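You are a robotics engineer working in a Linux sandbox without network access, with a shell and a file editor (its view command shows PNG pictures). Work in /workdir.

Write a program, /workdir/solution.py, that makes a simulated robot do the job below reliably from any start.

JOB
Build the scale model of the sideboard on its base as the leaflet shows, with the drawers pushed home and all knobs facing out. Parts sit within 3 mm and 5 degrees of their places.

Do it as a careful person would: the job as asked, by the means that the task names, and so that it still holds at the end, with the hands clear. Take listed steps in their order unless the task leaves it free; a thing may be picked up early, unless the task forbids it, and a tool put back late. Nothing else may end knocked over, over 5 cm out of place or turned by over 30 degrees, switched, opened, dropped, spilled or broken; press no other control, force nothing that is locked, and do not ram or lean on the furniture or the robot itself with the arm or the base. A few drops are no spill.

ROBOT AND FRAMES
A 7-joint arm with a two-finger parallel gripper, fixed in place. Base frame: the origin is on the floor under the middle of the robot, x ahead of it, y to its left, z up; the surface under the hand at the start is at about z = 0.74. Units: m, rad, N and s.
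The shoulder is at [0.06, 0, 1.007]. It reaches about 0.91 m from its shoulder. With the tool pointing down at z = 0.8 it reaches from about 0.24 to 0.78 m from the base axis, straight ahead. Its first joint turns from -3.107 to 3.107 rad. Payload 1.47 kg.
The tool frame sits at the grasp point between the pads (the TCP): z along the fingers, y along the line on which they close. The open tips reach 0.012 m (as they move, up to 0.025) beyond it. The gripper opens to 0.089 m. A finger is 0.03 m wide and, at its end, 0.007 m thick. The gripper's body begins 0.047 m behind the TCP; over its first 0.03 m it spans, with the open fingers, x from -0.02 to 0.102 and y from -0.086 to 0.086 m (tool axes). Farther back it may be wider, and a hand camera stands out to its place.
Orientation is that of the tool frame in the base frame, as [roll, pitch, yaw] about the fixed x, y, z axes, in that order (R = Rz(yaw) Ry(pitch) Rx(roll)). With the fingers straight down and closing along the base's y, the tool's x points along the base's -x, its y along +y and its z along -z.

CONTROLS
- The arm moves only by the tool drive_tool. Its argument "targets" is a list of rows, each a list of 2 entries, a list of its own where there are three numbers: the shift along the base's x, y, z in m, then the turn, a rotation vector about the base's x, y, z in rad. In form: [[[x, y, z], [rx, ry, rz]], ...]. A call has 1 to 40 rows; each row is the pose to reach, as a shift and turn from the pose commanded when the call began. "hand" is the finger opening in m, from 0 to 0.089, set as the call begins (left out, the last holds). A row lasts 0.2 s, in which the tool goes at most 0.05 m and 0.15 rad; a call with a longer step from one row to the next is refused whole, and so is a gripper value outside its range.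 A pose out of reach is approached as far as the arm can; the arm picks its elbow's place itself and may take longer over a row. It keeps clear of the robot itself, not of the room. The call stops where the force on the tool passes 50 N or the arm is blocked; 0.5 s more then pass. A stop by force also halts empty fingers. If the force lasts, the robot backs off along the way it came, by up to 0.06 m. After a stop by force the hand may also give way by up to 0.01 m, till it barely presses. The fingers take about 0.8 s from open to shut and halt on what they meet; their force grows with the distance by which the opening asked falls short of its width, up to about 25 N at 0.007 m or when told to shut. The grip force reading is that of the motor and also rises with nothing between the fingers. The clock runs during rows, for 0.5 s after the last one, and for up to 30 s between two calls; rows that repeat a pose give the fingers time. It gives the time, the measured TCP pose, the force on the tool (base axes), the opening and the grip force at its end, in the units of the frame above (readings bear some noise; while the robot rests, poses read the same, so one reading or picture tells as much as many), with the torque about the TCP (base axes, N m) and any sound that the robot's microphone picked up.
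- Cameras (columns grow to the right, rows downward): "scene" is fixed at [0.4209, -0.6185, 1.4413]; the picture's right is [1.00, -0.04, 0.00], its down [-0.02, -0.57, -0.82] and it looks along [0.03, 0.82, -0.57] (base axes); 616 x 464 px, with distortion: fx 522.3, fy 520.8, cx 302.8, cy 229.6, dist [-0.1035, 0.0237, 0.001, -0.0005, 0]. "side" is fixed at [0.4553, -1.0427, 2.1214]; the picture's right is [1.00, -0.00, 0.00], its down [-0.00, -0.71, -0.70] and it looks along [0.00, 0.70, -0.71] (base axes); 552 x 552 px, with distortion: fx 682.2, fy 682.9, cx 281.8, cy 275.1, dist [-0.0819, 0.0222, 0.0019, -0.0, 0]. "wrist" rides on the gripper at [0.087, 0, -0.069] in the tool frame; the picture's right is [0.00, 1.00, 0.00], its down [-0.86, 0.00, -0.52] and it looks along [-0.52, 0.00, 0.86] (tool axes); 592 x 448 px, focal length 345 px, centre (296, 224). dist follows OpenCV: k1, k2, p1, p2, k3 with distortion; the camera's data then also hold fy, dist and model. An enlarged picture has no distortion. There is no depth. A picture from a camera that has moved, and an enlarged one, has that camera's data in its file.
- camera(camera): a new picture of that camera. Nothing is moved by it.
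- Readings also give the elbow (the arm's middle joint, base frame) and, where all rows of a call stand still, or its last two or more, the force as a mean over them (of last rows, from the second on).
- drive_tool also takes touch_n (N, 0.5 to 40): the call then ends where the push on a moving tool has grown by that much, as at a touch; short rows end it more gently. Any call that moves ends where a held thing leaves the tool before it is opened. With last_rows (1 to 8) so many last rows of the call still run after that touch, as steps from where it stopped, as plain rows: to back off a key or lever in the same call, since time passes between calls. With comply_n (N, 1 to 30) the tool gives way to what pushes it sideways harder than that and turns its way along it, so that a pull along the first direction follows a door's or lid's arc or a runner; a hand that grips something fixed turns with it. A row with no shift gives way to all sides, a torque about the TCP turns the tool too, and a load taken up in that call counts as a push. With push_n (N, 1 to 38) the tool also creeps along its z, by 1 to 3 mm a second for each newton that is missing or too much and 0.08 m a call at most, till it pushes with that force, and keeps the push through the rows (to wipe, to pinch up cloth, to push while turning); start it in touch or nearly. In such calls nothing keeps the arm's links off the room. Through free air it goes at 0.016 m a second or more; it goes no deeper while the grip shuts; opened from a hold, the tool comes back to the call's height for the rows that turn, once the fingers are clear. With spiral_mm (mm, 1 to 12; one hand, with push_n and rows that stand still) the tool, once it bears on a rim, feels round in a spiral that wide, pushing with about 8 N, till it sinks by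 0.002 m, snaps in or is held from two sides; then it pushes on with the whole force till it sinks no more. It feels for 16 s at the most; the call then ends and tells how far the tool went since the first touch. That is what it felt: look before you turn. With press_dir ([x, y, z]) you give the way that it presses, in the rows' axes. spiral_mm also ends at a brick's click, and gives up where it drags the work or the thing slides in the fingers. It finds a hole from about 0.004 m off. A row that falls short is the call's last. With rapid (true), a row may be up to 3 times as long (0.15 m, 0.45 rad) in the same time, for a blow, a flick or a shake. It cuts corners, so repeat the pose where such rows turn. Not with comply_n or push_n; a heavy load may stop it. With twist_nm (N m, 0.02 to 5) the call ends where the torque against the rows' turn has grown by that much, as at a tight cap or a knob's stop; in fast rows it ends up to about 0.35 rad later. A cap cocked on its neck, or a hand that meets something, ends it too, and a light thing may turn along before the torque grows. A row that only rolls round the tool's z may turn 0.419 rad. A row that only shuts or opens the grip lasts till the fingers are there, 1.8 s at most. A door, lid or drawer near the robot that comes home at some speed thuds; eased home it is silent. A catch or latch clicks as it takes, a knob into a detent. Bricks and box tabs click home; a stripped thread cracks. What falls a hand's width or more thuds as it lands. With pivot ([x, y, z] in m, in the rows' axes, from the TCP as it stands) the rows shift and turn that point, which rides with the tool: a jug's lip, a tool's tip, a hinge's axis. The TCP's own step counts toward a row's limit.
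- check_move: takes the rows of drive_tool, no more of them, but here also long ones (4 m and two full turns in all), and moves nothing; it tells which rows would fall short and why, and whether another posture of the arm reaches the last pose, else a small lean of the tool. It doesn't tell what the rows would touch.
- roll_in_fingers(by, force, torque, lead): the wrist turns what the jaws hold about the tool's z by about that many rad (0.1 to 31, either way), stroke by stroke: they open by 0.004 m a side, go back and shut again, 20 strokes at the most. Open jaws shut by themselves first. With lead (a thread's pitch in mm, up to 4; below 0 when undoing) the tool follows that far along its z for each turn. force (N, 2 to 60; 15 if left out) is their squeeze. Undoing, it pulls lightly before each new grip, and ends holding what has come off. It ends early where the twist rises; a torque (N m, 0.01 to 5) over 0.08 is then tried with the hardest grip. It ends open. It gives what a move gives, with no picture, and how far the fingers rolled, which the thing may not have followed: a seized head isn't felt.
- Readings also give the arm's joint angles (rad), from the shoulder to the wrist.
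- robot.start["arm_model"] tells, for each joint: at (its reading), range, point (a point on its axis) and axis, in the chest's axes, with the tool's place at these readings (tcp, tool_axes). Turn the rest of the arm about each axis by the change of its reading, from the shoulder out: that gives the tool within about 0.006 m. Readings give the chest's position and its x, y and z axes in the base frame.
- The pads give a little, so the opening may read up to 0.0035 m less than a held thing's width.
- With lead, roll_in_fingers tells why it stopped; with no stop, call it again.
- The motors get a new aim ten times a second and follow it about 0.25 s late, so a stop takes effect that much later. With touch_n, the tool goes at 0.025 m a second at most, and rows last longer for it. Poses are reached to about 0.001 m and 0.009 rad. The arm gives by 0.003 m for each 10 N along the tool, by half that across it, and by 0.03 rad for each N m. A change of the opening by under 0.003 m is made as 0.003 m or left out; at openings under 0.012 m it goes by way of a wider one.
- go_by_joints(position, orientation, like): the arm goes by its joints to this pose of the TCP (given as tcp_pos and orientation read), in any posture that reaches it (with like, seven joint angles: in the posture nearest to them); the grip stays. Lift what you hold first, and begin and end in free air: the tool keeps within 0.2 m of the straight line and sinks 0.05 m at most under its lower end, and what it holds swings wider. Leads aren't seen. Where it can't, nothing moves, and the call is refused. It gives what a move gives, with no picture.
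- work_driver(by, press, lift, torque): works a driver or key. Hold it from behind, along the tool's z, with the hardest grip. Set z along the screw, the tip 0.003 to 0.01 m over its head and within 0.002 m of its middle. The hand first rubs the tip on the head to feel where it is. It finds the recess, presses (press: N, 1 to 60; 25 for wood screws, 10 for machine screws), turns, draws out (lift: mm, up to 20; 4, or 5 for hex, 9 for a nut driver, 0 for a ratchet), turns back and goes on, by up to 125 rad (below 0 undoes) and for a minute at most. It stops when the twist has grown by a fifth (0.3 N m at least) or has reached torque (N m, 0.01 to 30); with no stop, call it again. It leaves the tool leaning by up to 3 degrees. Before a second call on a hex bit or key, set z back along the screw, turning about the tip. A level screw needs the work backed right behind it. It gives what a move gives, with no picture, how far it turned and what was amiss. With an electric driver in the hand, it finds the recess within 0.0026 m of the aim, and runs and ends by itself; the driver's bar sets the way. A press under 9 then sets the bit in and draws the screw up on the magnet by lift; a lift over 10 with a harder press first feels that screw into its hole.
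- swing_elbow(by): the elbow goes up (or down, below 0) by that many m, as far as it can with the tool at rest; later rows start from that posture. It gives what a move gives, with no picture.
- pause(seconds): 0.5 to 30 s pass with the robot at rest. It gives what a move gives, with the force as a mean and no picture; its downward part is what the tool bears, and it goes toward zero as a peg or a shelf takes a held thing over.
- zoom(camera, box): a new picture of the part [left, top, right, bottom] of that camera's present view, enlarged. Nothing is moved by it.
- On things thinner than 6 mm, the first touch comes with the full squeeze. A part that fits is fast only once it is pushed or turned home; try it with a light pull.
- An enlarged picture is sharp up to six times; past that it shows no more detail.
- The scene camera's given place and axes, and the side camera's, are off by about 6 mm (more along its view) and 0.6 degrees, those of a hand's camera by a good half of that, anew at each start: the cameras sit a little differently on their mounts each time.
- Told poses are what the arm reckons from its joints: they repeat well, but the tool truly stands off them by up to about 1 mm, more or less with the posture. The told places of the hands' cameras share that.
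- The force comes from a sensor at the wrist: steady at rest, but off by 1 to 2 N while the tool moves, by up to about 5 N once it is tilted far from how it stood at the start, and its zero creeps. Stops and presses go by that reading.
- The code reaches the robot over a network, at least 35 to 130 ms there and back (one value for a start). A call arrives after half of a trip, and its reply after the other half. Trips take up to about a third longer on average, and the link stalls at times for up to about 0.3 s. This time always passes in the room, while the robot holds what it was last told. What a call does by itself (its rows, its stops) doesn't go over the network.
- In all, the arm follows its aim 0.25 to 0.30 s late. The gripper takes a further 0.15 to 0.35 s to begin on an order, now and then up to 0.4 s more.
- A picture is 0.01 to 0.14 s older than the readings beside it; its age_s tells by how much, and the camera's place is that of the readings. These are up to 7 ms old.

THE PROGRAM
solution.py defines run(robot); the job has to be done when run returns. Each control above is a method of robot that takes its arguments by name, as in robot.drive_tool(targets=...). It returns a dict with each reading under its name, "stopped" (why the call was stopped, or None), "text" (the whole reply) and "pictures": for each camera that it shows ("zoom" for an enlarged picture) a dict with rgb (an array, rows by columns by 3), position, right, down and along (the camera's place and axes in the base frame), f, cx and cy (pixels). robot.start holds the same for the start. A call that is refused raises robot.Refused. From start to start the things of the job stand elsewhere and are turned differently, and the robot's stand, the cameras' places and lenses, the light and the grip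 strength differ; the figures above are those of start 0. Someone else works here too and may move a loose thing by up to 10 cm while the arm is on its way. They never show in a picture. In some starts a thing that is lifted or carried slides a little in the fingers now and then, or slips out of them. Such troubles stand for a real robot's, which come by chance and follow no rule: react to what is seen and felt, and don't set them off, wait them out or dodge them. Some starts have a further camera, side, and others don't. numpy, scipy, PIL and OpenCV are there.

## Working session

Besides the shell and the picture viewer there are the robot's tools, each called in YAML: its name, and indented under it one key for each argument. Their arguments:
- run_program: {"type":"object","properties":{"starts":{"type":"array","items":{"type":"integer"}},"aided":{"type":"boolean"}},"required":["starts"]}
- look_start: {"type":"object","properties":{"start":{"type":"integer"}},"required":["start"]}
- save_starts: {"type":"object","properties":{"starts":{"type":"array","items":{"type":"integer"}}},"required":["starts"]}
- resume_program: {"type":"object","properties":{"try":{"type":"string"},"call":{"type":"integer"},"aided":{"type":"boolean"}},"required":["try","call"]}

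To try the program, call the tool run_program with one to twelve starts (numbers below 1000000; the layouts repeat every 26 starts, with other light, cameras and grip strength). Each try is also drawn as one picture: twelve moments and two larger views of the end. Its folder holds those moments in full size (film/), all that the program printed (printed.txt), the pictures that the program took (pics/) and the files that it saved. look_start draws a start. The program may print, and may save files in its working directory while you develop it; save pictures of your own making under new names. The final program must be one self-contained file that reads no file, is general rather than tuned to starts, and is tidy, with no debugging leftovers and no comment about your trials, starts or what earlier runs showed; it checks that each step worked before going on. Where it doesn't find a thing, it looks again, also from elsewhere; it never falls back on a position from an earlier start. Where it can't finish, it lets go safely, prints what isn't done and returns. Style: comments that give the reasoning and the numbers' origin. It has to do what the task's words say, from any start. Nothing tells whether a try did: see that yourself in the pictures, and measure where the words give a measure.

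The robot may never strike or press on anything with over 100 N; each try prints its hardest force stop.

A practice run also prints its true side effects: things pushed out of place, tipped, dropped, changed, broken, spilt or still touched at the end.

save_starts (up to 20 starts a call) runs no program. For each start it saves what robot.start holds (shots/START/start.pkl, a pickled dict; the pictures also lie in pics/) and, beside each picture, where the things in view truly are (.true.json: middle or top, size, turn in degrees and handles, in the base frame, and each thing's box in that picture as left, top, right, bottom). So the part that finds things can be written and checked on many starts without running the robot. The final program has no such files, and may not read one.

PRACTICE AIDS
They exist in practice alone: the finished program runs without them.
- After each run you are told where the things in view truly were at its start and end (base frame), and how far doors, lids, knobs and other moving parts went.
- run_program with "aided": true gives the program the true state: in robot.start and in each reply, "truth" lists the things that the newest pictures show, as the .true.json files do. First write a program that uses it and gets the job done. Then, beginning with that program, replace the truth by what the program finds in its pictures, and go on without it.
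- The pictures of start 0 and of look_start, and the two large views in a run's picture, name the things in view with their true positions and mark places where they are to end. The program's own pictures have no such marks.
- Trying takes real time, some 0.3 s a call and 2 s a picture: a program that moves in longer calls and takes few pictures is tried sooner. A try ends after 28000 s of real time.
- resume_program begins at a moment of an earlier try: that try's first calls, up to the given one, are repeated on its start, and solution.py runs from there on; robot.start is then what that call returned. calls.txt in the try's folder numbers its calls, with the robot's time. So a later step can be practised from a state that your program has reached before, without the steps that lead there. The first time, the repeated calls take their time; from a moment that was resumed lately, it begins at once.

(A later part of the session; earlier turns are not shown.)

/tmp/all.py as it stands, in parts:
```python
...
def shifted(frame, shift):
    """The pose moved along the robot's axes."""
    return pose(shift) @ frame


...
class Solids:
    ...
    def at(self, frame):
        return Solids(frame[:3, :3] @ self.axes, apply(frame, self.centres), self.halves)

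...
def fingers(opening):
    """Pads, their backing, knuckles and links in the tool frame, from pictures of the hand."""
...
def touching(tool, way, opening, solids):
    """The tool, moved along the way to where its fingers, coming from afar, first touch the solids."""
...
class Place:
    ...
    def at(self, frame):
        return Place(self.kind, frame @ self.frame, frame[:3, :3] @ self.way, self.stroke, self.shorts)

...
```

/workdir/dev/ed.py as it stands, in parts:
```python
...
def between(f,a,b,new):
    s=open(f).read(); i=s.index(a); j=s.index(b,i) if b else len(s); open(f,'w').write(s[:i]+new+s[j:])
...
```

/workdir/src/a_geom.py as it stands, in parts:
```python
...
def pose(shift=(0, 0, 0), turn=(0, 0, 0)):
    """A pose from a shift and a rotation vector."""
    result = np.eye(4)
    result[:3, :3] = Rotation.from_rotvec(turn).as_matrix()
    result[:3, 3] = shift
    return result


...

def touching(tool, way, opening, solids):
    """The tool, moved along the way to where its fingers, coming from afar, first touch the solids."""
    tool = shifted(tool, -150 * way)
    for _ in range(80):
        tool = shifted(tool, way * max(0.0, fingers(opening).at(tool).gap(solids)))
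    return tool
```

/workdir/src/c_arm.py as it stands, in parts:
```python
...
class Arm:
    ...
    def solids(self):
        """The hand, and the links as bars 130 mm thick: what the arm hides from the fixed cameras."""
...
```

```bash
cd /workdir && cat src/b_vision.py
```

```text
# ---------------------------------------------------------------------------- pictures

def edge_field(image):
    """Edge direction (as a doubled angle) times a strength that saturates at 1.

    Gradients count relative to the brightness, so that shade and exposure matter little. Steps
    under about 3 % a pixel, such as wood grain and noise, stay weak.
    """
    image = cv2.GaussianBlur(image, (0, 0), 0.7)
    scale = 8 * (image.mean(2, keepdims=True) + 40)
    gx, gy = cv2.Sobel(image, cv2.CV_32F, 1, 0) / scale, cv2.Sobel(image, cv2.CV_32F, 0, 1) / scale
    xx, yy, xy = (gx * gx).mean(2), (gy * gy).mean(2), (gx * gy).mean(2)
    field = np.dstack([xx - yy, 2 * xy]) / (xx + yy + 0.03 ** 2)[..., None]
    return cv2.GaussianBlur(field.astype(np.float32), (0, 0), 0.6)


def doubled(normals):
    return np.stack([normals[..., 0] ** 2 - normals[..., 1] ** 2, 2 * normals[..., 0] * normals[..., 1]], axis=-1)


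def told_camera(picture):
    frame = np.eye(4)
    frame[:3, :3] = Rotation.from_matrix(np.c_[picture["right"], picture["down"], picture["along"]]).as_matrix()
    frame[:3, 3] = 1000 * np.asarray(picture["position"])
    return frame


class Lens:
    """How the camera really sits, as a correction to its told pose; shared by all views."""

    def __init__(self):
        self.offset = np.eye(4)


class View:
    """One picture; robot holds the parts of the robot that may be in its way."""

    def __init__(self, picture, lens, robot=Solids()):
        self.image = picture["rgb"].astype(np.float32)
        self.size = np.array(self.image.shape[1::-1])
        self.focal, self.centre = picture["f"], np.array([picture["cx"], picture["cy"]])
        self.told, self.lens, self.robot = told_camera(picture), lens, robot

    @property
    def camera(self):
        return self.told @ self.lens.offset

    def pixels(self, seen):
        """Array coordinates of points that are given in the camera's frame."""
        return seen[..., :2] / np.maximum(seen[..., 2:], 1.0) * self.focal + self.centre - 0.5

    def shows(self, points, blockers):
        seen = apply(inverse(self.camera), points)
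        pixels = self.pixels(seen)
        shown = (seen[:, 2] > 10) & (pixels > 3).all(1) & (pixels < self.size - 4).all(1)
        shown[shown] = ~(blockers + self.robot).hide(points[shown], self.camera[:3, 3])
        return shown

    def colours(self, points):
        where = self.pixels(apply(inverse(self.camera), points)).astype(np.float32)
        return cv2.remap(self.image, where[None], None, cv2.INTER_LINEAR)[0]

    def edges(self, shape, frame, blockers):
        """The shape's edge points that show: their places on it, normals in the picture, weights."""
        to_camera = inverse(self.camera) @ frame
        towards = inverse(to_camera)[:3, 3] - shape.points
        towards /= np.linalg.norm(towards, axis=1, keepdims=True)
        facing = np.einsum("nkj,nj->nk", shape.normals, towards)
        use = (facing.max(1) > 0.03) & (np.abs((towards * shape.tangents).sum(1)) < 0.985)
        outside = shape.points + 0.25 * shape.normals.sum(1)
        use[use] = self.shows(apply(frame, outside[use]), blockers + shape.solids.at(frame))
        normals, facing = shape.normals[use], facing[use]
        # A chamfer has two edges. The one that shows best is the outline, or else the one
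        # beside the face that looks up less, since the light comes from above.
        lit = normals @ frame[2, :3]
        outline = facing.min(1) < 0
        darker = np.where(np.abs(lit[:, 0] - lit[:, 1]) > 0.3, lit.argmin(1), facing.argmin(1))
        on_face = np.where(outline, np.where(facing.sum(1) > 0, facing.argmin(1), facing.argmax(1)), darker)
        points = shape.points[use] - shape.chamfers[use, None] * normals[np.arange(len(normals)), 1 - on_face]
        along = self.pixels(apply(to_camera, points + shape.tangents[use])) - self.pixels(apply(to_camera, points))
        along /= np.linalg.norm(along, axis=1, keepdims=True) + 1e-9
        return points, along[:, ::-1] * (1, -1), shape.weights[use]

    def crossings(self, seen, normals, reach):
        """The four strongest picture edges within reach (mm) of each point, along its normal."""
        pixels = self.pixels(seen)
        span = max(reach * self.focal / np.median(seen[:, 2]), 3.0)
        step = max(span / 12, 0.5)
        offsets = step * np.arange(-round(span / step) - 2, round(span / step) + 3)
        image = cv2.GaussianBlur(self.image, (0, 0), max(0.6, 0.7 * step))
        across = pixels[:, None] + offsets[:, None] * normals[:, None]
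        sideways = max(1.5, step) * (normals[:, ::-1] * (1, -1))[:, None]
        profile = sum(cv2.remap(image, (across + k * sideways).astype(np.float32), None, cv2.INTER_LINEAR,
                                borderMode=cv2.BORDER_REPLICATE) for k in (-1, 0, 1)) / 3
        slope = np.sqrt(((profile[:, 2:] - profile[:, :-2]) ** 2).mean(2)) * max(1.0, 1 / step)
        before, here, after = slope[:, :-2], slope[:, 1:-1], slope[:, 2:]
        strength = np.where((here > before) & (here >= after), here / (profile[:, 2:-2].mean(2) + 40), 0)
        vertex = offsets[2:-2] + step * 0.5 * (before - after) / np.minimum(before - 2 * here + after, -1e-6)
        best = np.argsort(-strength, axis=1)[:, :4]
        strength = np.take_along_axis(strength, best, 1)
        strength = np.where(strength > 0.03, strength ** 2 / (strength ** 2 + 0.08 ** 2), 0)
        return (pixels * normals).sum(1, keepdims=True) + np.take_along_axis(vertex, best, 1), strength

    def plan(self, ground, size, height):
        """The picture laid out on a level plane; ground maps the plan's pixels to the robot's x, y."""
        columns, rows = np.meshgrid(np.arange(size[0]), np.arange(size[1]))
        points = np.dstack([np.dstack([columns, rows, np.ones_like(rows)]) @ ground.T, np.full(rows.shape, height)])
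        where = self.pixels(apply(inverse(self.camera), points)).astype(np.float32)
        free = np.ones(self.image.shape[:2], np.uint8)
        for corners in self.robot.grown(3.0).corners():
            seen = apply(inverse(self.camera), corners)
            if seen[:, 2].min() > 10:
                cv2.fillConvexPoly(free, cv2.convexHull(self.pixels(seen).astype(np.int32)), 0)
        valid = cv2.erode(cv2.remap(free, where, None, cv2.INTER_NEAREST), np.ones((5, 5)))
        return cv2.remap(self.image, where, None, cv2.INTER_LINEAR), valid


class Camera:
    """One of the cameras. The fixed ones distort, except in enlarged pictures, so they always enlarge."""

    def __init__(self, robot, name):
        self.robot, self.name, self.lens = robot, name, Lens()
        self.whole = View(robot.start["pictures"][name], self.lens)

    def picture(self, frame, points, margin):
        """A picture from the told pose, enlarged as far as it holds the points with a margin (mm)."""
        whole = self.whole
        low, high = np.zeros(2), whole.size
        seen = apply(inverse(frame @ self.lens.offset), np.reshape(points, (-1, 3)))
        seen = seen[seen[:, 2] > 20]
        if len(seen):
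            pixels, rim = whole.pixels(seen), margin * whole.focal / seen[:, 2:]
            low, high = np.clip([(pixels - rim).min(0), (pixels + rim).max(0)], 0, whole.size)
        zoom = np.clip((whole.size / np.maximum(high - low, 1)).min(), 1.0, 6.0)
        if zoom < 1.1 and self.name == "wrist":
            return self.robot.camera(camera=self.name)["pictures"][self.name]
        half = whole.size / max(zoom, 1.1) / 2
        middle = np.clip((low + high) / 2, half, whole.size - half)
        box = np.r_[middle - half, middle + half].round().astype(int).tolist()
        return self.robot.zoom(camera=self.name, box=box)["pictures"]["zoom"]


# ---------------------------------------------------------------------------- fitting shapes

class Fit:
    """A fitted pose; score is the share of the shown edges that the pictures bear out."""

    def __init__(self, frame, score=0.0, shown=0.0):
        self.frame, self.score, self.shown = frame, score, shown

    @property
    def evidence(self):
        """Borne edges count for the fit and missed ones against it; chance bears out up to half."""
        return self.shown * (self.score - 0.55)


def leeway(x, y, z, about_x, about_y, about_z):
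    """Spreads of a pose in mm and degrees, as a vector in mm and radians."""
    return np.r_[x, y, z, np.radians([about_x, about_y, about_z])]


def refine(views, shape, start, spread, blockers, pivot=None, reaches=(2.0, 1.0, 0.6), calibrate=False):
    """Moves the shape until its edges lie on those in the pictures.

    spread is how far it may be from start, along and about the axes of pivot (the robot's axes
    at the shape's origin by default). With calibrate, the camera's seat is fitted as well.
    """
    pivot = pose(start[:3, 3]) if pivot is None else pivot
    seat = leeway(5, 5, 5, 0.6, 0.6, 0.6) if calibrate else np.full(6, 1e-6)
    prior = np.diag(1 / np.r_[spread, seat] ** 2)
    lens, first_seat = views[0].lens, views[0].lens.offset
    change, frame = np.zeros(12), start
    for reach in reaches:
        found = []
        for view in views:
            points, normals, weights = view.edges(shape, frame, blockers)
            if len(points) > 3:
                seen = apply(inverse(view.camera) @ frame, points)
                found.append((view, points, normals, weights, *view.crossings(seen, normals, reach)))
        if not found:
            return Fit(start)
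        for width in reach * np.array([0.6, 0.5, 0.4, 0.3, 0.25]):
            normal, right, borne, shown = prior.copy(), -prior @ change, 0.0, 0.0
            for view, points, normals, weights, places, strengths in found:
                seen = apply(inverse(view.camera) @ frame, points)
                pixel = seen[:, 2:] / view.focal
                misses = (places - (view.pixels(seen) * normals).sum(1, keepdims=True)) * pixel
                trust = strengths / (1 + (misses / np.maximum(width, 0.7 * pixel)) ** 2) ** 2
                pick = np.arange(len(points)), trust.argmax(1)
                # Errors along one edge are alike, so each point is given a generous 0.3 mm.
                weight = weights * trust[pick] / (0.3 ** 2 + pixel[:, 0] ** 2)
                slope = np.c_[normals, -(normals * seen[:, :2]).sum(1) / seen[:, 2]]
                pivoted = slope @ (inverse(view.camera) @ pivot)[:3, :3]
                lever = apply(inverse(pivot) @ frame, points) - change[:3]
                rows = np.c_[pivoted, np.cross(lever, pivoted), -slope, -np.cross(seen, slope)]
                normal += rows.T @ (weight[:, None] * rows)
                right += rows.T @ (weight * misses[pick])
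                hit = (np.abs(misses) < np.maximum(0.4, pixel)) * np.minimum(1.0, 2 * strengths)
                borne, shown = borne + weights @ hit.max(1), shown + weights.sum()
            change += np.linalg.solve(normal, right)
            frame = pivot @ pose(change[:3], change[3:6]) @ inverse(pivot) @ start
            if calibrate:
                lens.offset = first_seat @ pose(change[6:9], change[9:])
    return Fit(frame, borne / shown, shown)


def search(views, shape, start, spans, blockers, pivot=None, step=1.0, keep=3):
    """Tries a grid of poses within spans of start (as in refine) and gives the best distinct ones."""
    pivot = pose(start[:3, 3]) if pivot is None else pivot
    to_pivot = inverse(pivot) @ start
    seen = [(view, *view.edges(shape, start, blockers)) for view in views]
    seen = [entry for entry in seen if len(entry[1]) > 3]
    if not seen:
        return []
    lever = np.linalg.norm(apply(to_pivot, np.concatenate([entry[1] for entry in seen])), axis=1)
    steps = np.r_[[step] * 3, [1.5 * step / np.percentile(lever, 85)] * 3]
    grids = [s * np.arange(-int(span / s), int(span / s) + 1) for span, s in zip(spans, steps)]
    shifts = np.array(list(itertools.product(*grids[:3])))
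    turns = np.array(list(itertools.product(*grids[3:])))
    scores = np.zeros((len(turns), len(shifts)))
    for view, *edges in seen:
        points, normals, weights = (column[::len(edges[0]) // 250 + 1] for column in edges)
        to_camera = inverse(view.camera) @ pivot
        points = apply(to_pivot, points)
        shrink = min(1.0, 1.3 / step * np.median(apply(to_camera, points)[:, 2]) / view.focal)
        field = edge_field(cv2.resize(view.image, None, fx=shrink, fy=shrink, interpolation=cv2.INTER_AREA))
        wanted = doubled(normals) * weights[:, None]
        for k, turn in enumerate(turns):
            moved = apply(to_camera @ pose(turn=turn), points) + (shifts @ to_camera[:3, :3].T)[:, None]
            where = ((view.pixels(moved) + 0.5) * shrink - 0.5).astype(np.float32)
            scores[k] += np.einsum("snk,nk->s", cv2.remap(field, where, None, cv2.INTER_LINEAR), wanted)
    best = []
    for index in np.argsort(-scores, axis=None)[:300]:
        change = np.r_[shifts[index % len(shifts)], turns[index // len(shifts)]]
        if len(best) < keep and all(np.abs((change - other) / steps).max() > 2.5 for other in best):
            best.append(change)
    return [pivot @ pose(change[:3], change[3:]) @ to_pivot for change in best]


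def locate(views, shape, start, spans, spread, blockers, pivot=None, step=1.0):
    """Search, then refine; gives the fit that the pictures bear out best."""
    guesses = search(views, shape, start, spans, blockers, pivot, step)
    fits = [refine(views, shape, guess, spread, blockers, pivot, (2 * step, 1.0, 0.6)) for guess in guesses]
    return max(fits, key=lambda fit: fit.score, default=Fit(start))


class Strays:
    """The edges in a set of views that none of the known things accounts for."""

    def __init__(self, views, middle, known):
        self.views, self.fields, self.scales, self.known = views, [], [], solids_of(known)
        for view in views:
            # At 1.5 mm a pixel, a board's two faces still have an edge each.
            scale = min(1.0, np.linalg.norm(middle - view.camera[:3, 3]) / view.focal / 1.5)
            field = edge_field(cv2.resize(view.image, None, fx=scale, fy=scale, interpolation=cv2.INTER_AREA))
            explained = np.zeros(field.shape[:2], np.uint8)
            for thing in known:
                points = view.edges(thing.shape, thing.frame, self.known)[0]
                for pixel in (view.pixels(apply(inverse(view.camera) @ thing.frame, points)) + 0.5) * scale:
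                    cv2.circle(explained, pixel.astype(int).tolist(), 2, 1, -1)
            self.fields.append(field * (explained == 0)[..., None])
            self.scales.append(scale)

    def sample(self, points, blur):
        """For each view: its camera's axes, the points as it sees them, and the edge field there."""
        for view, field, scale in zip(self.views, self.fields, self.scales):
            seen = apply(inverse(view.camera), points)
            where = ((view.pixels(seen) + 0.5) * scale - 0.5).astype(np.float32)
            yield view.camera[:3, :3], seen, cv2.remap(cv2.GaussianBlur(field, (0, 0), blur), where, None, cv2.INTER_LINEAR)

    def lines(self, points, count):
        """Those of the points that most surely lie on an edge, and its direction at each.

        An edge in a picture puts the true one in a plane through the camera. On a true edge the
        planes of all views share one direction.
        """
        spread = 0.0
        for axes, seen, value in self.sample(points, 0.5):
            angle = np.arctan2(value[..., 1], value[..., 0]) / 2
            normals = np.dstack([np.cos(angle), np.sin(angle)])
            planes = np.dstack([normals, -(normals * seen[..., :2]).sum(2) / seen[..., 2]]) @ axes.T
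            spread = spread + np.einsum("mn,mni,mnj->mnij", np.linalg.norm(value, axis=2) / (planes ** 2).sum(2), planes, planes)
        spread, points = spread.reshape(-1, 3, 3), points.reshape(-1, 3)
        strong = np.argsort(-np.trace(spread, axis1=1, axis2=2))[:10 * count]
        strong = strong[~self.known.grown(1.0).contain(points[strong])]
        sizes, directions = np.linalg.eigh(spread[strong])
        best = np.argsort(sizes @ (10, -2, -1))[:count]
        return points[strong[best]], directions[best, :, 0]

    def support(self, shape, turns, shifts, blur):
        """How well a box lies on them at each pose. It needs edges that run two ways, in several views."""
        sample = np.linspace(0, len(shape.points) - 1, 64).astype(int)
        axes, total = turns.as_matrix().transpose(0, 2, 1), 0.0
        for camera, seen, value in self.sample(shape.points[sample] @ axes + shifts[:, None], blur):
            ahead = shape.tangents[sample] @ axes @ camera
            along = ahead[..., :2] - seen[..., :2] * ahead[..., 2:] / seen[..., 2:]
            total = total - (value * doubled(along)).sum(2) / ((along ** 2).sum(2) + 0.05)
        ways = np.sqrt(np.maximum(total, 0) ** 2 @ shape.tangents[sample])
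        return ways.sum(1) ** 2 - (ways ** 2).sum(1)

    def poses(self, shape, low, high, allowed):
        """Likely poses of a box that lies any way round between the corners low and high.

        Each first guess has one of its edges on a found line. The better ones climb by small changes.
        """
        random = np.random.default_rng(0)
        points, directions = self.lines(random.uniform(low, high, (800, 1000, 3)), 3000)
        found, edge = random.integers(len(points), size=60000), random.integers(len(shape.points), size=60000)
        between = np.cross(shape.tangents[edge], directions[found])
        between *= (np.arccos((shape.tangents[edge] * directions[found]).sum(1)) / np.linalg.norm(between, axis=1))[:, None]
        turns = Rotation.from_rotvec(directions[found] * random.uniform(0, 2 * np.pi, (len(found), 1))) * Rotation.from_rotvec(between)
        shifts = points[found] - turns.apply(shape.points[edge])
        for keep, brood, blur, step in ((1500, 1, 2.0, 0), (300, 20, 1.6, 5), (100, 60, 1.2, 4), (40, 100, 0.8, 3), (40, 100, 0.6, 1.5)):
            parents = np.repeat(np.arange(len(shifts)), brood)
            # Steps come in all sizes, and the first child of each parent is its copy.
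            size = step * random.uniform(size=(len(parents), 1)) * (np.arange(len(parents)) % brood > 0)[:, None]
            turns = turns[parents] * Rotation.from_rotvec(size * random.normal(0, 0.025, (len(parents), 3)))
            shifts = shifts[parents] + size * random.normal(size=(len(parents), 3))
            scores = np.concatenate([self.support(shape, turns[k:k + 6000], shifts[k:k + 6000], blur)
                                     for k in range(0, len(shifts), 6000)])
            chosen = []
            for k in (brood * np.arange(len(scores) // brood) + scores.reshape(-1, brood).argmax(1))[
                    np.argsort(-scores.reshape(-1, brood).max(1))]:
                crowd = (np.linalg.norm(shifts[chosen] - shifts[k], axis=1) < 8).sum()
                if crowd <= keep // 100 and allowed(pose(shifts[k], turns[int(k)].as_rotvec())):
                    chosen.append(k)
                    if len(chosen) == keep:
                        break
            turns, shifts = turns[chosen], shifts[chosen]
        return [pose(shift, turn) for shift, turn in zip(shifts, turns.as_rotvec())]


class Plan:
    """A rectangle of the bench in which shapes are looked for at any place and heading."""

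    PIXEL = 2.0

    def __init__(self, views, frame, xs, ys):
        self.views, self.frame, self.fields = views, frame, {}
        self.size = (int((xs[1] - xs[0]) / self.PIXEL), int((ys[1] - ys[0]) / self.PIXEL))
        self.ground = np.c_[self.PIXEL * frame[:2, :2], apply(frame, (xs[0], ys[0], 0))[:2]]

    def field(self, height):
        """Edges at this height agree between the views; those at other heights smear out."""
        if height not in self.fields:
            plans = [view.plan(self.ground, self.size, height) for view in self.views]
            total = sum(edge_field(image) * valid[..., None] for image, valid in plans)
            count = np.maximum(sum(valid for _, valid in plans), 1)[..., None]
            self.fields[height] = cv2.GaussianBlur((total / count).astype(np.float32), (0, 0), 0.8)
        return self.fields[height]

    def candidates(self, shape, rest, count, headings=360):
        """The likeliest poses of the shape when it rests as in rest, by the edges of its top faces."""
        points, tangents = apply(rest, shape.points), shape.tangents @ rest[:3, :3].T
        above = apply(rest, shape.points + 0.25 * shape.normals.sum(1))
        top = ((shape.normals @ rest[2, :3]).max(1) > 0.4) & (np.abs(tangents[:, 2]) < 0.2)
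        top &= ~shape.solids.at(rest).hide(above, above + 500 * Z) & (points[:, 2] > TABLE + 2)
        levels = []
        while top.any() and len(levels) < 2:
            level = max((top & (np.abs(points[:, 2] - z) < 5.5) for z in np.unique(points[top, 2].round())), key=np.sum)
            if not levels or level.sum() > 0.3 * levels[0].sum():
                levels.append(level)
            top &= ~level
        radius = np.linalg.norm(points[:, :2], axis=1).max()
        half = int(radius / self.PIXEL) + 2
        best, best_heading = np.full(self.size[::-1], -1.0), np.zeros(self.size[::-1])
        for angle in np.linspace(0, headings, int(np.radians(headings) * radius / 4.0), endpoint=False):
            turn, score = spin(Z, angle)[:2, :2], 0.0
            for level in levels:
                kernel = np.zeros((2 * half + 1, 2 * half + 1, 2), np.float32)
                cells = np.round(points[level, :2] @ turn.T / self.PIXEL).astype(int) + half
                np.add.at(kernel, (cells[:, 1], cells[:, 0]), -doubled(tangents[level, :2] @ turn.T))
                field = self.field(round(np.median(points[level, 2])))
                score = score + sum(cv2.filter2D(field[..., k], -1, kernel[..., k], borderType=cv2.BORDER_CONSTANT)
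                                    for k in (0, 1))
            best_heading[score > best] = angle
            best = np.maximum(best, score)
        peaks = np.argwhere((best == cv2.dilate(best, np.ones((7, 7)))) & (best > 0))
        peaks = sorted(peaks, key=lambda peak: -best[tuple(peak)])[:count]
        offset = heading(self.frame[:3, 0])
        return [pose((*self.ground @ (column, row, 1), 0)) @ spin(Z, offset + best_heading[row, column]) @ rest
                for row, column in peaks]
```

```bash
cd /workdir && cat dev/hook.py dev/brief.sh dev/t_plan4.py dev/ed.py dev/drop.py dev/cfg.py; cat /tmp/p.py
```

```text
# ---- dev hook
import pickle as _pickle, sys as _sys, traceback as _tb, time as _time
_LOG=open('log.txt','w'); _N=[0]; _REC=[]; _DEPTH=[0]; _T=[0.0]
_print=print
def print(*a):
    _print(*a,file=_LOG); _LOG.flush()
    if str(a[0]).startswith(('Stopped','The sideboard')): _print(*a)
def _ps(F):
    return '(%.1f %.1f %.1f | %.1f %.1f %.1f)'%(*F[:3,3],*np.degrees(turn_of(F)))
def _name(shape):
    for k,v in globals().items():
        if v is shape or getattr(v,'shape',None) is shape or getattr(v,'full',None) is shape: return k
    return 'guide'
def _wrap(fn):
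    def inner(views,shape,start,*a,**k):
        _DEPTH[0]+=1
        try: fit=fn(views,shape,start,*a,**k)
        finally: _DEPTH[0]-=1
        caller=_sys._getframe(1).f_code.co_name
        if _DEPTH[0]==0 and caller not in ('detect','fit_from','<genexpr>'):
            print('    #%d %s %s %s pics %s score %.2f shown %d d=%s'%(len(_REC),caller,fn.__name__,_name(shape),[v.number for v in views][-3:],fit.score,fit.shown,_ps(inverse(start)@fit.frame)))
            _REC.append(dict(caller=caller,fn=fn.__name__,views=[v.number for v in views],shape=_name(shape),start=start,args=[_plain(x) for x in a],kw={n:_plain(x) for n,x in k.items()},frame=fit.frame,tolds=[v.told for v in views],guide=_plain(shape) if _name(shape)=='guide' and len(shape.points)<4000 else None))
        return fit
    return inner
def _plain(x):
    if isinstance(x,Solids): return ('Solids',x.axes,x.centres,x.halves)
    if isinstance(x,Shape): return ('Shape',_plain(x.solids),*[getattr(x,n).astype(np.float32) for n in ('points','tangents','normals','chamfers','weights')])
    return x
refine=_wrap(refine); locate=_wrap(locate)
_VIEWS=[]; _vinit=View.__init__
_LENSES=[]
def _init(self,picture,lens,robot=Solids()):
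    _vinit(self,picture,lens,robot); self.number=len(_VIEWS)
    if lens not in _LENSES: _LENSES.append(lens)
    _VIEWS.append(dict(png=cv2.imencode('.jpg',picture['rgb'],[1,97,cv2.IMWRITE_JPEG_SAMPLING_FACTOR,cv2.IMWRITE_JPEG_SAMPLING_FACTOR_444])[1],told=self.told,f=self.focal,c=self.centre,robot=_plain(robot),lens=_LENSES.index(lens),call=_R[0].n))
View.__init__=_init
_CALLS=[]
class _Robot:
    def __init__(s,r): s.r=r; s.start=r.start; s.Refused=r.Refused; s.n=0
    def __getattr__(s,name):
        f=getattr(s.r,name)
        def call(**k):
            rep=f(**k); s.n+=1; _T[0]=rep.get('time_s',_T[0])
            _CALLS.append((s.n,name,k,{a:b for a,b in rep.items() if a not in ('pictures','truth')}))
            if rep.get('stopped'): print('      call %d t=%.0f %s stopped: %s F=%s w=%.1f'%(s.n,_T[0],name,rep['stopped'][:150],rep.get('contact_force'),1000*rep.get('gripper_width',0)))
            extra=[l for l in rep.get('text','').split('\n') if any(w in l.lower() for w in ('sound','heard','short','thud','click'))]
            if extra and not rep.get('stopped'): print('      call %d t=%.0f text: %s'%(s.n,_T[0],' | '.join(extra)[:200]))
            return rep
        return call
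def _trace(cls,name,show):
    f=getattr(cls,name)
    def inner(self,*a,**k):
        print('%s call %d t=%.0f cpu=%.0f: %s'%(name,_R[0].n,_T[0],_time.process_time(),show(self,*a)))
        return f(self,*a,**k)
    setattr(cls,name,inner)
_R=[None]
_trace(Builder,'pick',lambda s,p,g,pl:'%s at %s tilt %.0f cost %.2f w %.0f d %.0f tool %s'%(p.kind.name,_ps(p.frame),np.degrees(np.arccos(np.clip(p.frame[2,2],-1,1))),g.cost,g.width,g.depth,np.round(s.arm.joints.polar(p.frame@g.tool))))
_trace(Builder,'put',lambda s,p,g:'%s w=%.1f q=%s'%(_ps(inverse(s.bench.base.frame)@g),s.arm.opening,s.arm.angles.round(1)))
_trace(Builder,'fill',lambda s,p:'===== %s lens %s'%(p.kind.name,_ps(s.arm.camera.lens.offset)))
_trace(Builder,'drag',lambda s,p,t,e:'%s by %s turn %.0f tool %s'%(p.kind.name,(e-p.frame)[:3,3].round(),angle_between(e,p.frame),np.round(s.arm.joints.polar(t))))
_trace(Builder,'raise_board',lambda s,p,r:'flat %s tilt %.0f tool %s'%(r.flat,np.degrees(np.arccos(abs(p.frame[2,1]))),np.round(s.arm.joints.polar(r.path[0]))))
_trace(Builder,'push_home',lambda s,p,pl:'%s'%(p.kind.name))
_trace(Builder,'put_back',lambda s:'')
_trace(Arm,'unfold',lambda s:'q=%s'%s.angles.round(1))
_trace(Bench,'find_again',lambda s,p,spot:'%s at %s spot %s'%(p.kind.name,_ps(p.frame),np.round(spot)))
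_STATES=[]
def _state(b):
    return dict(base=b.base.frame,fixtures=[(_name(t.shape),t.frame) for t in b.fixtures+b.holders],green=b.green,top=b.top,
        parts=[(_name(p.shape),p.frame,p.seated) for p in b.parts])
_fill=Builder.fill
def _fill2(self,place):
    _STATES.append(_state(self.bench))
    _fill(self,place)
Builder.fill=_fill2
_DROPS=[]; _search_near=Bench.search_near
def _search_near2(self,views,part,middle,*a):
    _DROPS.append(dict(part=self.parts.index(part),last=pose(middle),h=0,k=0,views=[v.number for v in views],state=_state(self),truth=None))
    _pickle.dump(_DROPS,open('drops.pkl','wb'))
    ok=_search_near(self,views,part,middle,*a)
    print('  search_near pics',[v.number for v in views],ok,_ps(part.frame),'cpu=%.0f'%_time.process_time())
    return ok
Bench.search_near=_search_near2
_recover=Builder.recover
def _recover2(self,part,place):
    if str(_sys.exc_info()[1])!='dropped': _print(('trouble t=%.0f %s'%(_T[0],_sys.exc_info()[1]))[:120])
    _R[0].camera(camera='scene')
    _recover(self,part,place)
Builder.recover=_recover2
_run=run
def run(robot):
    _R[0]=_Robot(robot)
    try: _run(_R[0])
    except Exception:
        t=_tb.format_exc(); print(t); _print(t[-400:])
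    finally:
        _pickle.dump(dict(views=_VIEWS,rec=_REC,states=_STATES,lenses=[l.offset for l in _LENSES],calls=_CALLS,start={k:v for k,v in robot.start.items() if k!="pictures"}),open('rec.pkl','wb'))
        _print('end t=%.0f cpu=%.0f'%(_T[0],_time.process_time()))
#!/bin/bash
# short digest of a run's log
grep -E "fill call|left|pushed|rubbed|Trying|Stopped|put_back|search_near|drag call|seated|text:|DROP|^pick|^put" /workdir/runs/$1/log.txt | grep -v "drive_tool stopped" | sed -E 's/fill call ([0-9]+) t=([0-9]+) cpu=[0-9]+: ===== ([a-z ]+) lens.*/\n[\1] \3:/; s/ short 0(\.0)?$//; s/  +/ /g; s/ moment .*//; s/search_near pics \[([0-9]+),[^]]*\] (\w+) \(([^|]*)\|.*/found@\1 \2 \3/; s/^pick call ([0-9]+).* tilt/pick@\1 tilt/; s/^put call.*/put/; s/^(drag|put_back) call ([0-9]+)[^:]*:/\1@\2/; s/Trying again/TRY/; s/ tool \[.*//; s/ seated: \[[^]]*\]/seat/' | tr '\n' '~' | sed 's/~~/\n/g; s/~/;/g' | cut -c1-${2:-700} | grep -E "${3:-.}"
# recorded fallen boards, one at a time
from dev.t_plan2 import *
def collect():
    out=[]
    for run in ['025_start10','025_start11','025_start12','017_start10','014_start26','014_start28','014_start29','014_start31']+sys.argv[2:]:
        R=pickle.load(open(f'runs/{run}/rec.pkl','rb')); seen=[]
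        if run.startswith('014'):
            items=[(drops(r)[k]['part'],res[2]) for (r,k),res in pickle.load(open('dev/found.pkl','rb')) if r==run]
        else: items=[(i,f) for d in drops(run) for i,(n,f,s) in enumerate(d['state']['parts']) if not s]
        names=[p[0] for p in R['states'][0]['parts']] if R['states'] else [p[0] for p in drops(run)[0]['state']['parts']]
        for i,f in items:
            if ('BOARD' in names[i] or 'DOOR' in names[i]) and abs(f[2,2])<0.97 and all(distance(f,g)>6 for g in seen):
                seen.append(f); out.append((run,i,f))
    out.append(('025_start12',[i for i,p in enumerate(drops('025_start12')[0]['state']['parts']) if p[0]=='WIDE_BOARD'][0],[r[1] for j,r in pickle.load(open('/tmp/found_a.pkl','rb'))][0])) if os.path.exists('/tmp/found_a.pkl') else None
    return out
def build(job):
    run,i,f=job; R=pickle.load(open(f'runs/{run}/rec.pkl','rb'))
    b=bench_from(R['states'][0] if R['states'] else drops(run)[0]['state'],R); part=b.parts[i]
    for step in STEPS:
        if any(p.kind is part.kind for p in step): break
        for place in step:
            p=next(p for p in b.parts if p.kind is place.kind and not p.seated); p.frame,p.seated=place.at(b.base.frame).frame,True
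    part.frame=f
    return b,part
def later(b,part):
    step=next(st for st in STEPS if any(p.kind is part.kind for p in st))
    for place in step:
        c=[p for p in b.parts if p.kind is place.kind and not p.seated and p is not part]
        if c and not any(p.seated and distance(p.frame,place.at(b.base.frame).frame)<1 for p in b.parts): c[0].frame,c[0].seated=place.at(b.base.frame).frame,True
def run1(a):
    n,job=a; b,part=build(job); f=part.frame
    head=f"{n} {job[0][-2:]} {part.kind.name[:6]} z{f[2,3]:.0f} tilt{np.degrees(np.arccos(abs(f[2,1]))):.0f} r{b.arm.joints.polar(f)[1]:.0f}: "
    out=chain(b,part)
    if out.startswith('NONE'): later(b,part); out='later: '+chain(b,part)
    return head+out
if __name__=='__main__':
    J=list(enumerate(collect()))
    if sys.argv[1]!='all': J=[J[int(k)] for k in sys.argv[1].split(',')]
    with mp.Pool(2) as p:
        for o in p.imap(run1,J,1): print(o,flush=True)
def sub(f,a,b,n=1):
    s=open(f).read(); assert s.count(a)>=1,(f,a); open(f,'w').write(s.replace(a,b,n))
def between(f,a,b,new):
    s=open(f).read(); i=s.index(a); j=s.index(b,i) if b else len(s); open(f,'w').write(s[:i]+new+s[j:])
A,B,C,D,E_,F=['src/'+n+'.py' for n in ('a_geom','b_vision','c_arm','d_kit','e_bench','f_job')]
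# ---- dev: opens the fingers at a random row of a carry, to exercise the recovery
_RNG=[None]; _DROPPED=set(); _put=Builder.put; _fill3=Builder.fill
def _put2(self,place,goal):
    arm,part=self.arm,self.part
    if _RNG[0] is None: _RNG[0]=np.random.default_rng(int(abs(self.bench.base.frame[0,3]))+_SEED)
    rng=_RNG[0]
    if id(part) not in _DROPPED and _sys._getframe(1).f_code.co_name=='carry_out':
        _DROPPED.add(id(part))
        if rng.uniform()<_ODDS.get(part.kind.name.split()[-1],0):
            tool=shifted(goal@inverse(self.held),place.lift-(place.stroke+25)*place.way)
            path=arm.free_route(tool,hand(arm.opening)+part.shape.solids.at(self.held),self.bench.obstacles(part))
            k=int(rng.integers(0,min(len(path)-2,_ROWS)))
            if k: arm.follow(path[:k])
            _print('DROP',part.kind.name,'row',k,'of',len(path),'t=%.0f'%_T[0]); print('DROP',part.kind.name,k,len(path))
            arm.follow(path[k:k+2],hand=min(89,arm.opening+14)/1000)
            raise Trouble('dropped')
    _put(self,place,goal)
Builder.put=_put2
def _fill4(self,place):
    _fill3(self,place)
    if place.kind.name.split()[-1]==_LAST and not any(p.kind.name.split()[-1]==_LAST and not p.seated for p in self.bench.parts): raise _R[0].Refused('enough')
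Builder.fill=_fill4
_SEED=0; _ROWS=8; _LAST=''; _ODDS=dict(shelf=0.3,backboard=1,door=1,drawer=0.3,plank=0.3)
import sys; sys.argv=sys.argv[:1]+['x']
from dev.t_plan4 import *
import cProfile,pstats
J=collect(); print(len(J)); b,part=build(J[int(os.environ.get('K',4))])
pl=Planner(b.arm.joints,b); place=[p for p in STEPS[3] if p.kind is part.kind][0].at(b.base.frame)
part.kind.grasps; print(len(part.kind.grasps))
cProfile.run('pl.next_step([part],place)','/tmp/prof')
pstats.Stats('/tmp/prof').sort_stats('cumtime').print_stats(22)
```

```bash
cd /workdir && cp -r src /tmp/src_v3 && cat > /tmp/e.py <<'EOF'
from dev.ed import *
sub(A,"result[:3, :3] = Rotation.from_rotvec(turn).as_matrix()\n    result[:3, 3] = shift","result[:3, :3] = cv2.Rodrigues(np.array(turn, float))[0]\n    result[:3, 3] = shift")
between(C,"def touching(","\n\n# -----",'''def touching(tool, way, opening, solids):
    """The tool, moved along the way to where its fingers, coming from afar, first touch the solids."""
    tool, gap = shifted(tool, -150 * way), np.inf
    for _ in range(80):
        gap = fingers(opening).at(tool).gap(solids) if gap > 0.02 else 0.0
        tool = shifted(tool, way * max(0.0, gap))
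    return tool
''')
EOF
python3 -m dev.ed 2>/dev/null; PYTHONPATH=. python3 /tmp/e.py; grep -n "def touching" -A 10 src/c_arm.py; cat dev/t_plan2.py; cat dev/py
```

```text
from dev.state import *
from dev.dropview import drops
import multiprocessing as mp
def chain(b,part):
    pl=Planner(b.arm.joints,b); out=[]
    place=next(q for q in (p.at(b.base.frame) for st in STEPS for p in st if p.kind is part.kind) if not any(o.seated and distance(o.frame,q.frame)<3 for o in b.parts))
    for it in range(8):
        t=time.process_time(); s=pl.next_step([part],place); dt=time.process_time()-t
        if s is None: out.append(f'NONE {dt:.0f}s'); break
        if isinstance(s,Drag): out.append(f'drag {distance(s.end,part.frame):.0f}/{angle_between(s.end,part.frame):.0f} {dt:.0f}s'); part.frame=s.end; part.frame=toppled(part); continue
        lean=lambda f:np.degrees(np.arccos(-(f@s.grasp.tool)[2,2]))
        txt=('FLIP ' if s.raising.flat else 'SCOOP ') if s.raising else ''
        txt+=f'd{s.grasp.depth:.0f} c{s.grasp.cost:.1f} {lean(s.raising.frame if s.raising else part.frame):.0f}>{lean(s.goal):.0f} {dt:.0f}s'
        if s.place is place: out.append('place '+txt); break
        out.append(('stage ' if abs(s.goal[2,2])>0.9 else 'turned ' if s.place.holder else 'lying ')+txt); part.frame=s.goal
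    return ' | '.join(out)
def setup(job):
    (run,k),res=job
    R=pickle.load(open(f'runs/{run}/rec.pkl','rb')); D=drops(run); d=D[k]; b=bench_from(d['state'],R); part=b.parts[d['part']]
    if res is not None:
        first=bench_from(D[0]['state'],R)
        for p,q in zip(b.parts,first.parts): p.frame=q.frame
        part.frame=res[2]
        for place in [p for st in STEPS for p in st]:
            if place.kind is part.kind: break
            p=next(p for p in b.parts if p.kind is place.kind and not p.seated); p.frame,p.seated=place.at(b.base.frame).frame,True
    return b,part
def one(job):
    (run,k),res=job; b,part=setup(job)
    return f"{run[-2:]}.{k} {part.kind.name} tilt {np.degrees(np.arccos(abs(part.frame[2,2]))):.0f}: "+chain(b,part)
def jobs(): return pickle.load(open('dev/found.pkl','rb'))+[(('017_start10',3),None)]
if __name__=='__main__':
    with mp.Pool(2) as p:
        for o in p.imap(one,jobs(),1):
            if 'c0.0' not in o or '|' in o: print(o)
#!/bin/bash
export OMP_NUM_THREADS=1 OPENBLAS_NUM_THREADS=1 PYTHONPATH=$PYTHONPATH:/workdir
cd /workdir; exec python3 "$@"Traceback (most recent call last):
  File "/tmp/e.py", line 3, in <module>
    between(C,"def touching(","\n\n# -----",'''def touching(tool, way, opening, solids):
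    ~~~~~~~^^^^^^^^^^^^^^^^^^^^^^^^^^^^^^^^^^^^^^^^^^^^^^^^^^^^^^^^^^^^^^^^^^^^^^^^^^^^^
        """The tool, moved along the way to where its fingers, coming from afar, first touch the solids."""
        ^^^^^^^^^^^^^^^^^^^^^^^^^^^^^^^^^^^^^^^^^^^^^^^^^^^^^^^^^^^^^^^^^^^^^^^^^^^^^^^^^^^^^^^^^^^^^^^^^^^
    ...<4 lines>...
        return tool
        ^^^^^^^^^^^
    ''')
    ^^^^
  File "/workdir/dev/ed.py", line 4, in between
    s=open(f).read(); i=s.index(a); j=s.index(b,i) if b else len(s); open(f,'w').write(s[:i]+new+s[j:])
                        ~~~~~~~^^^
ValueError: substring not found
```

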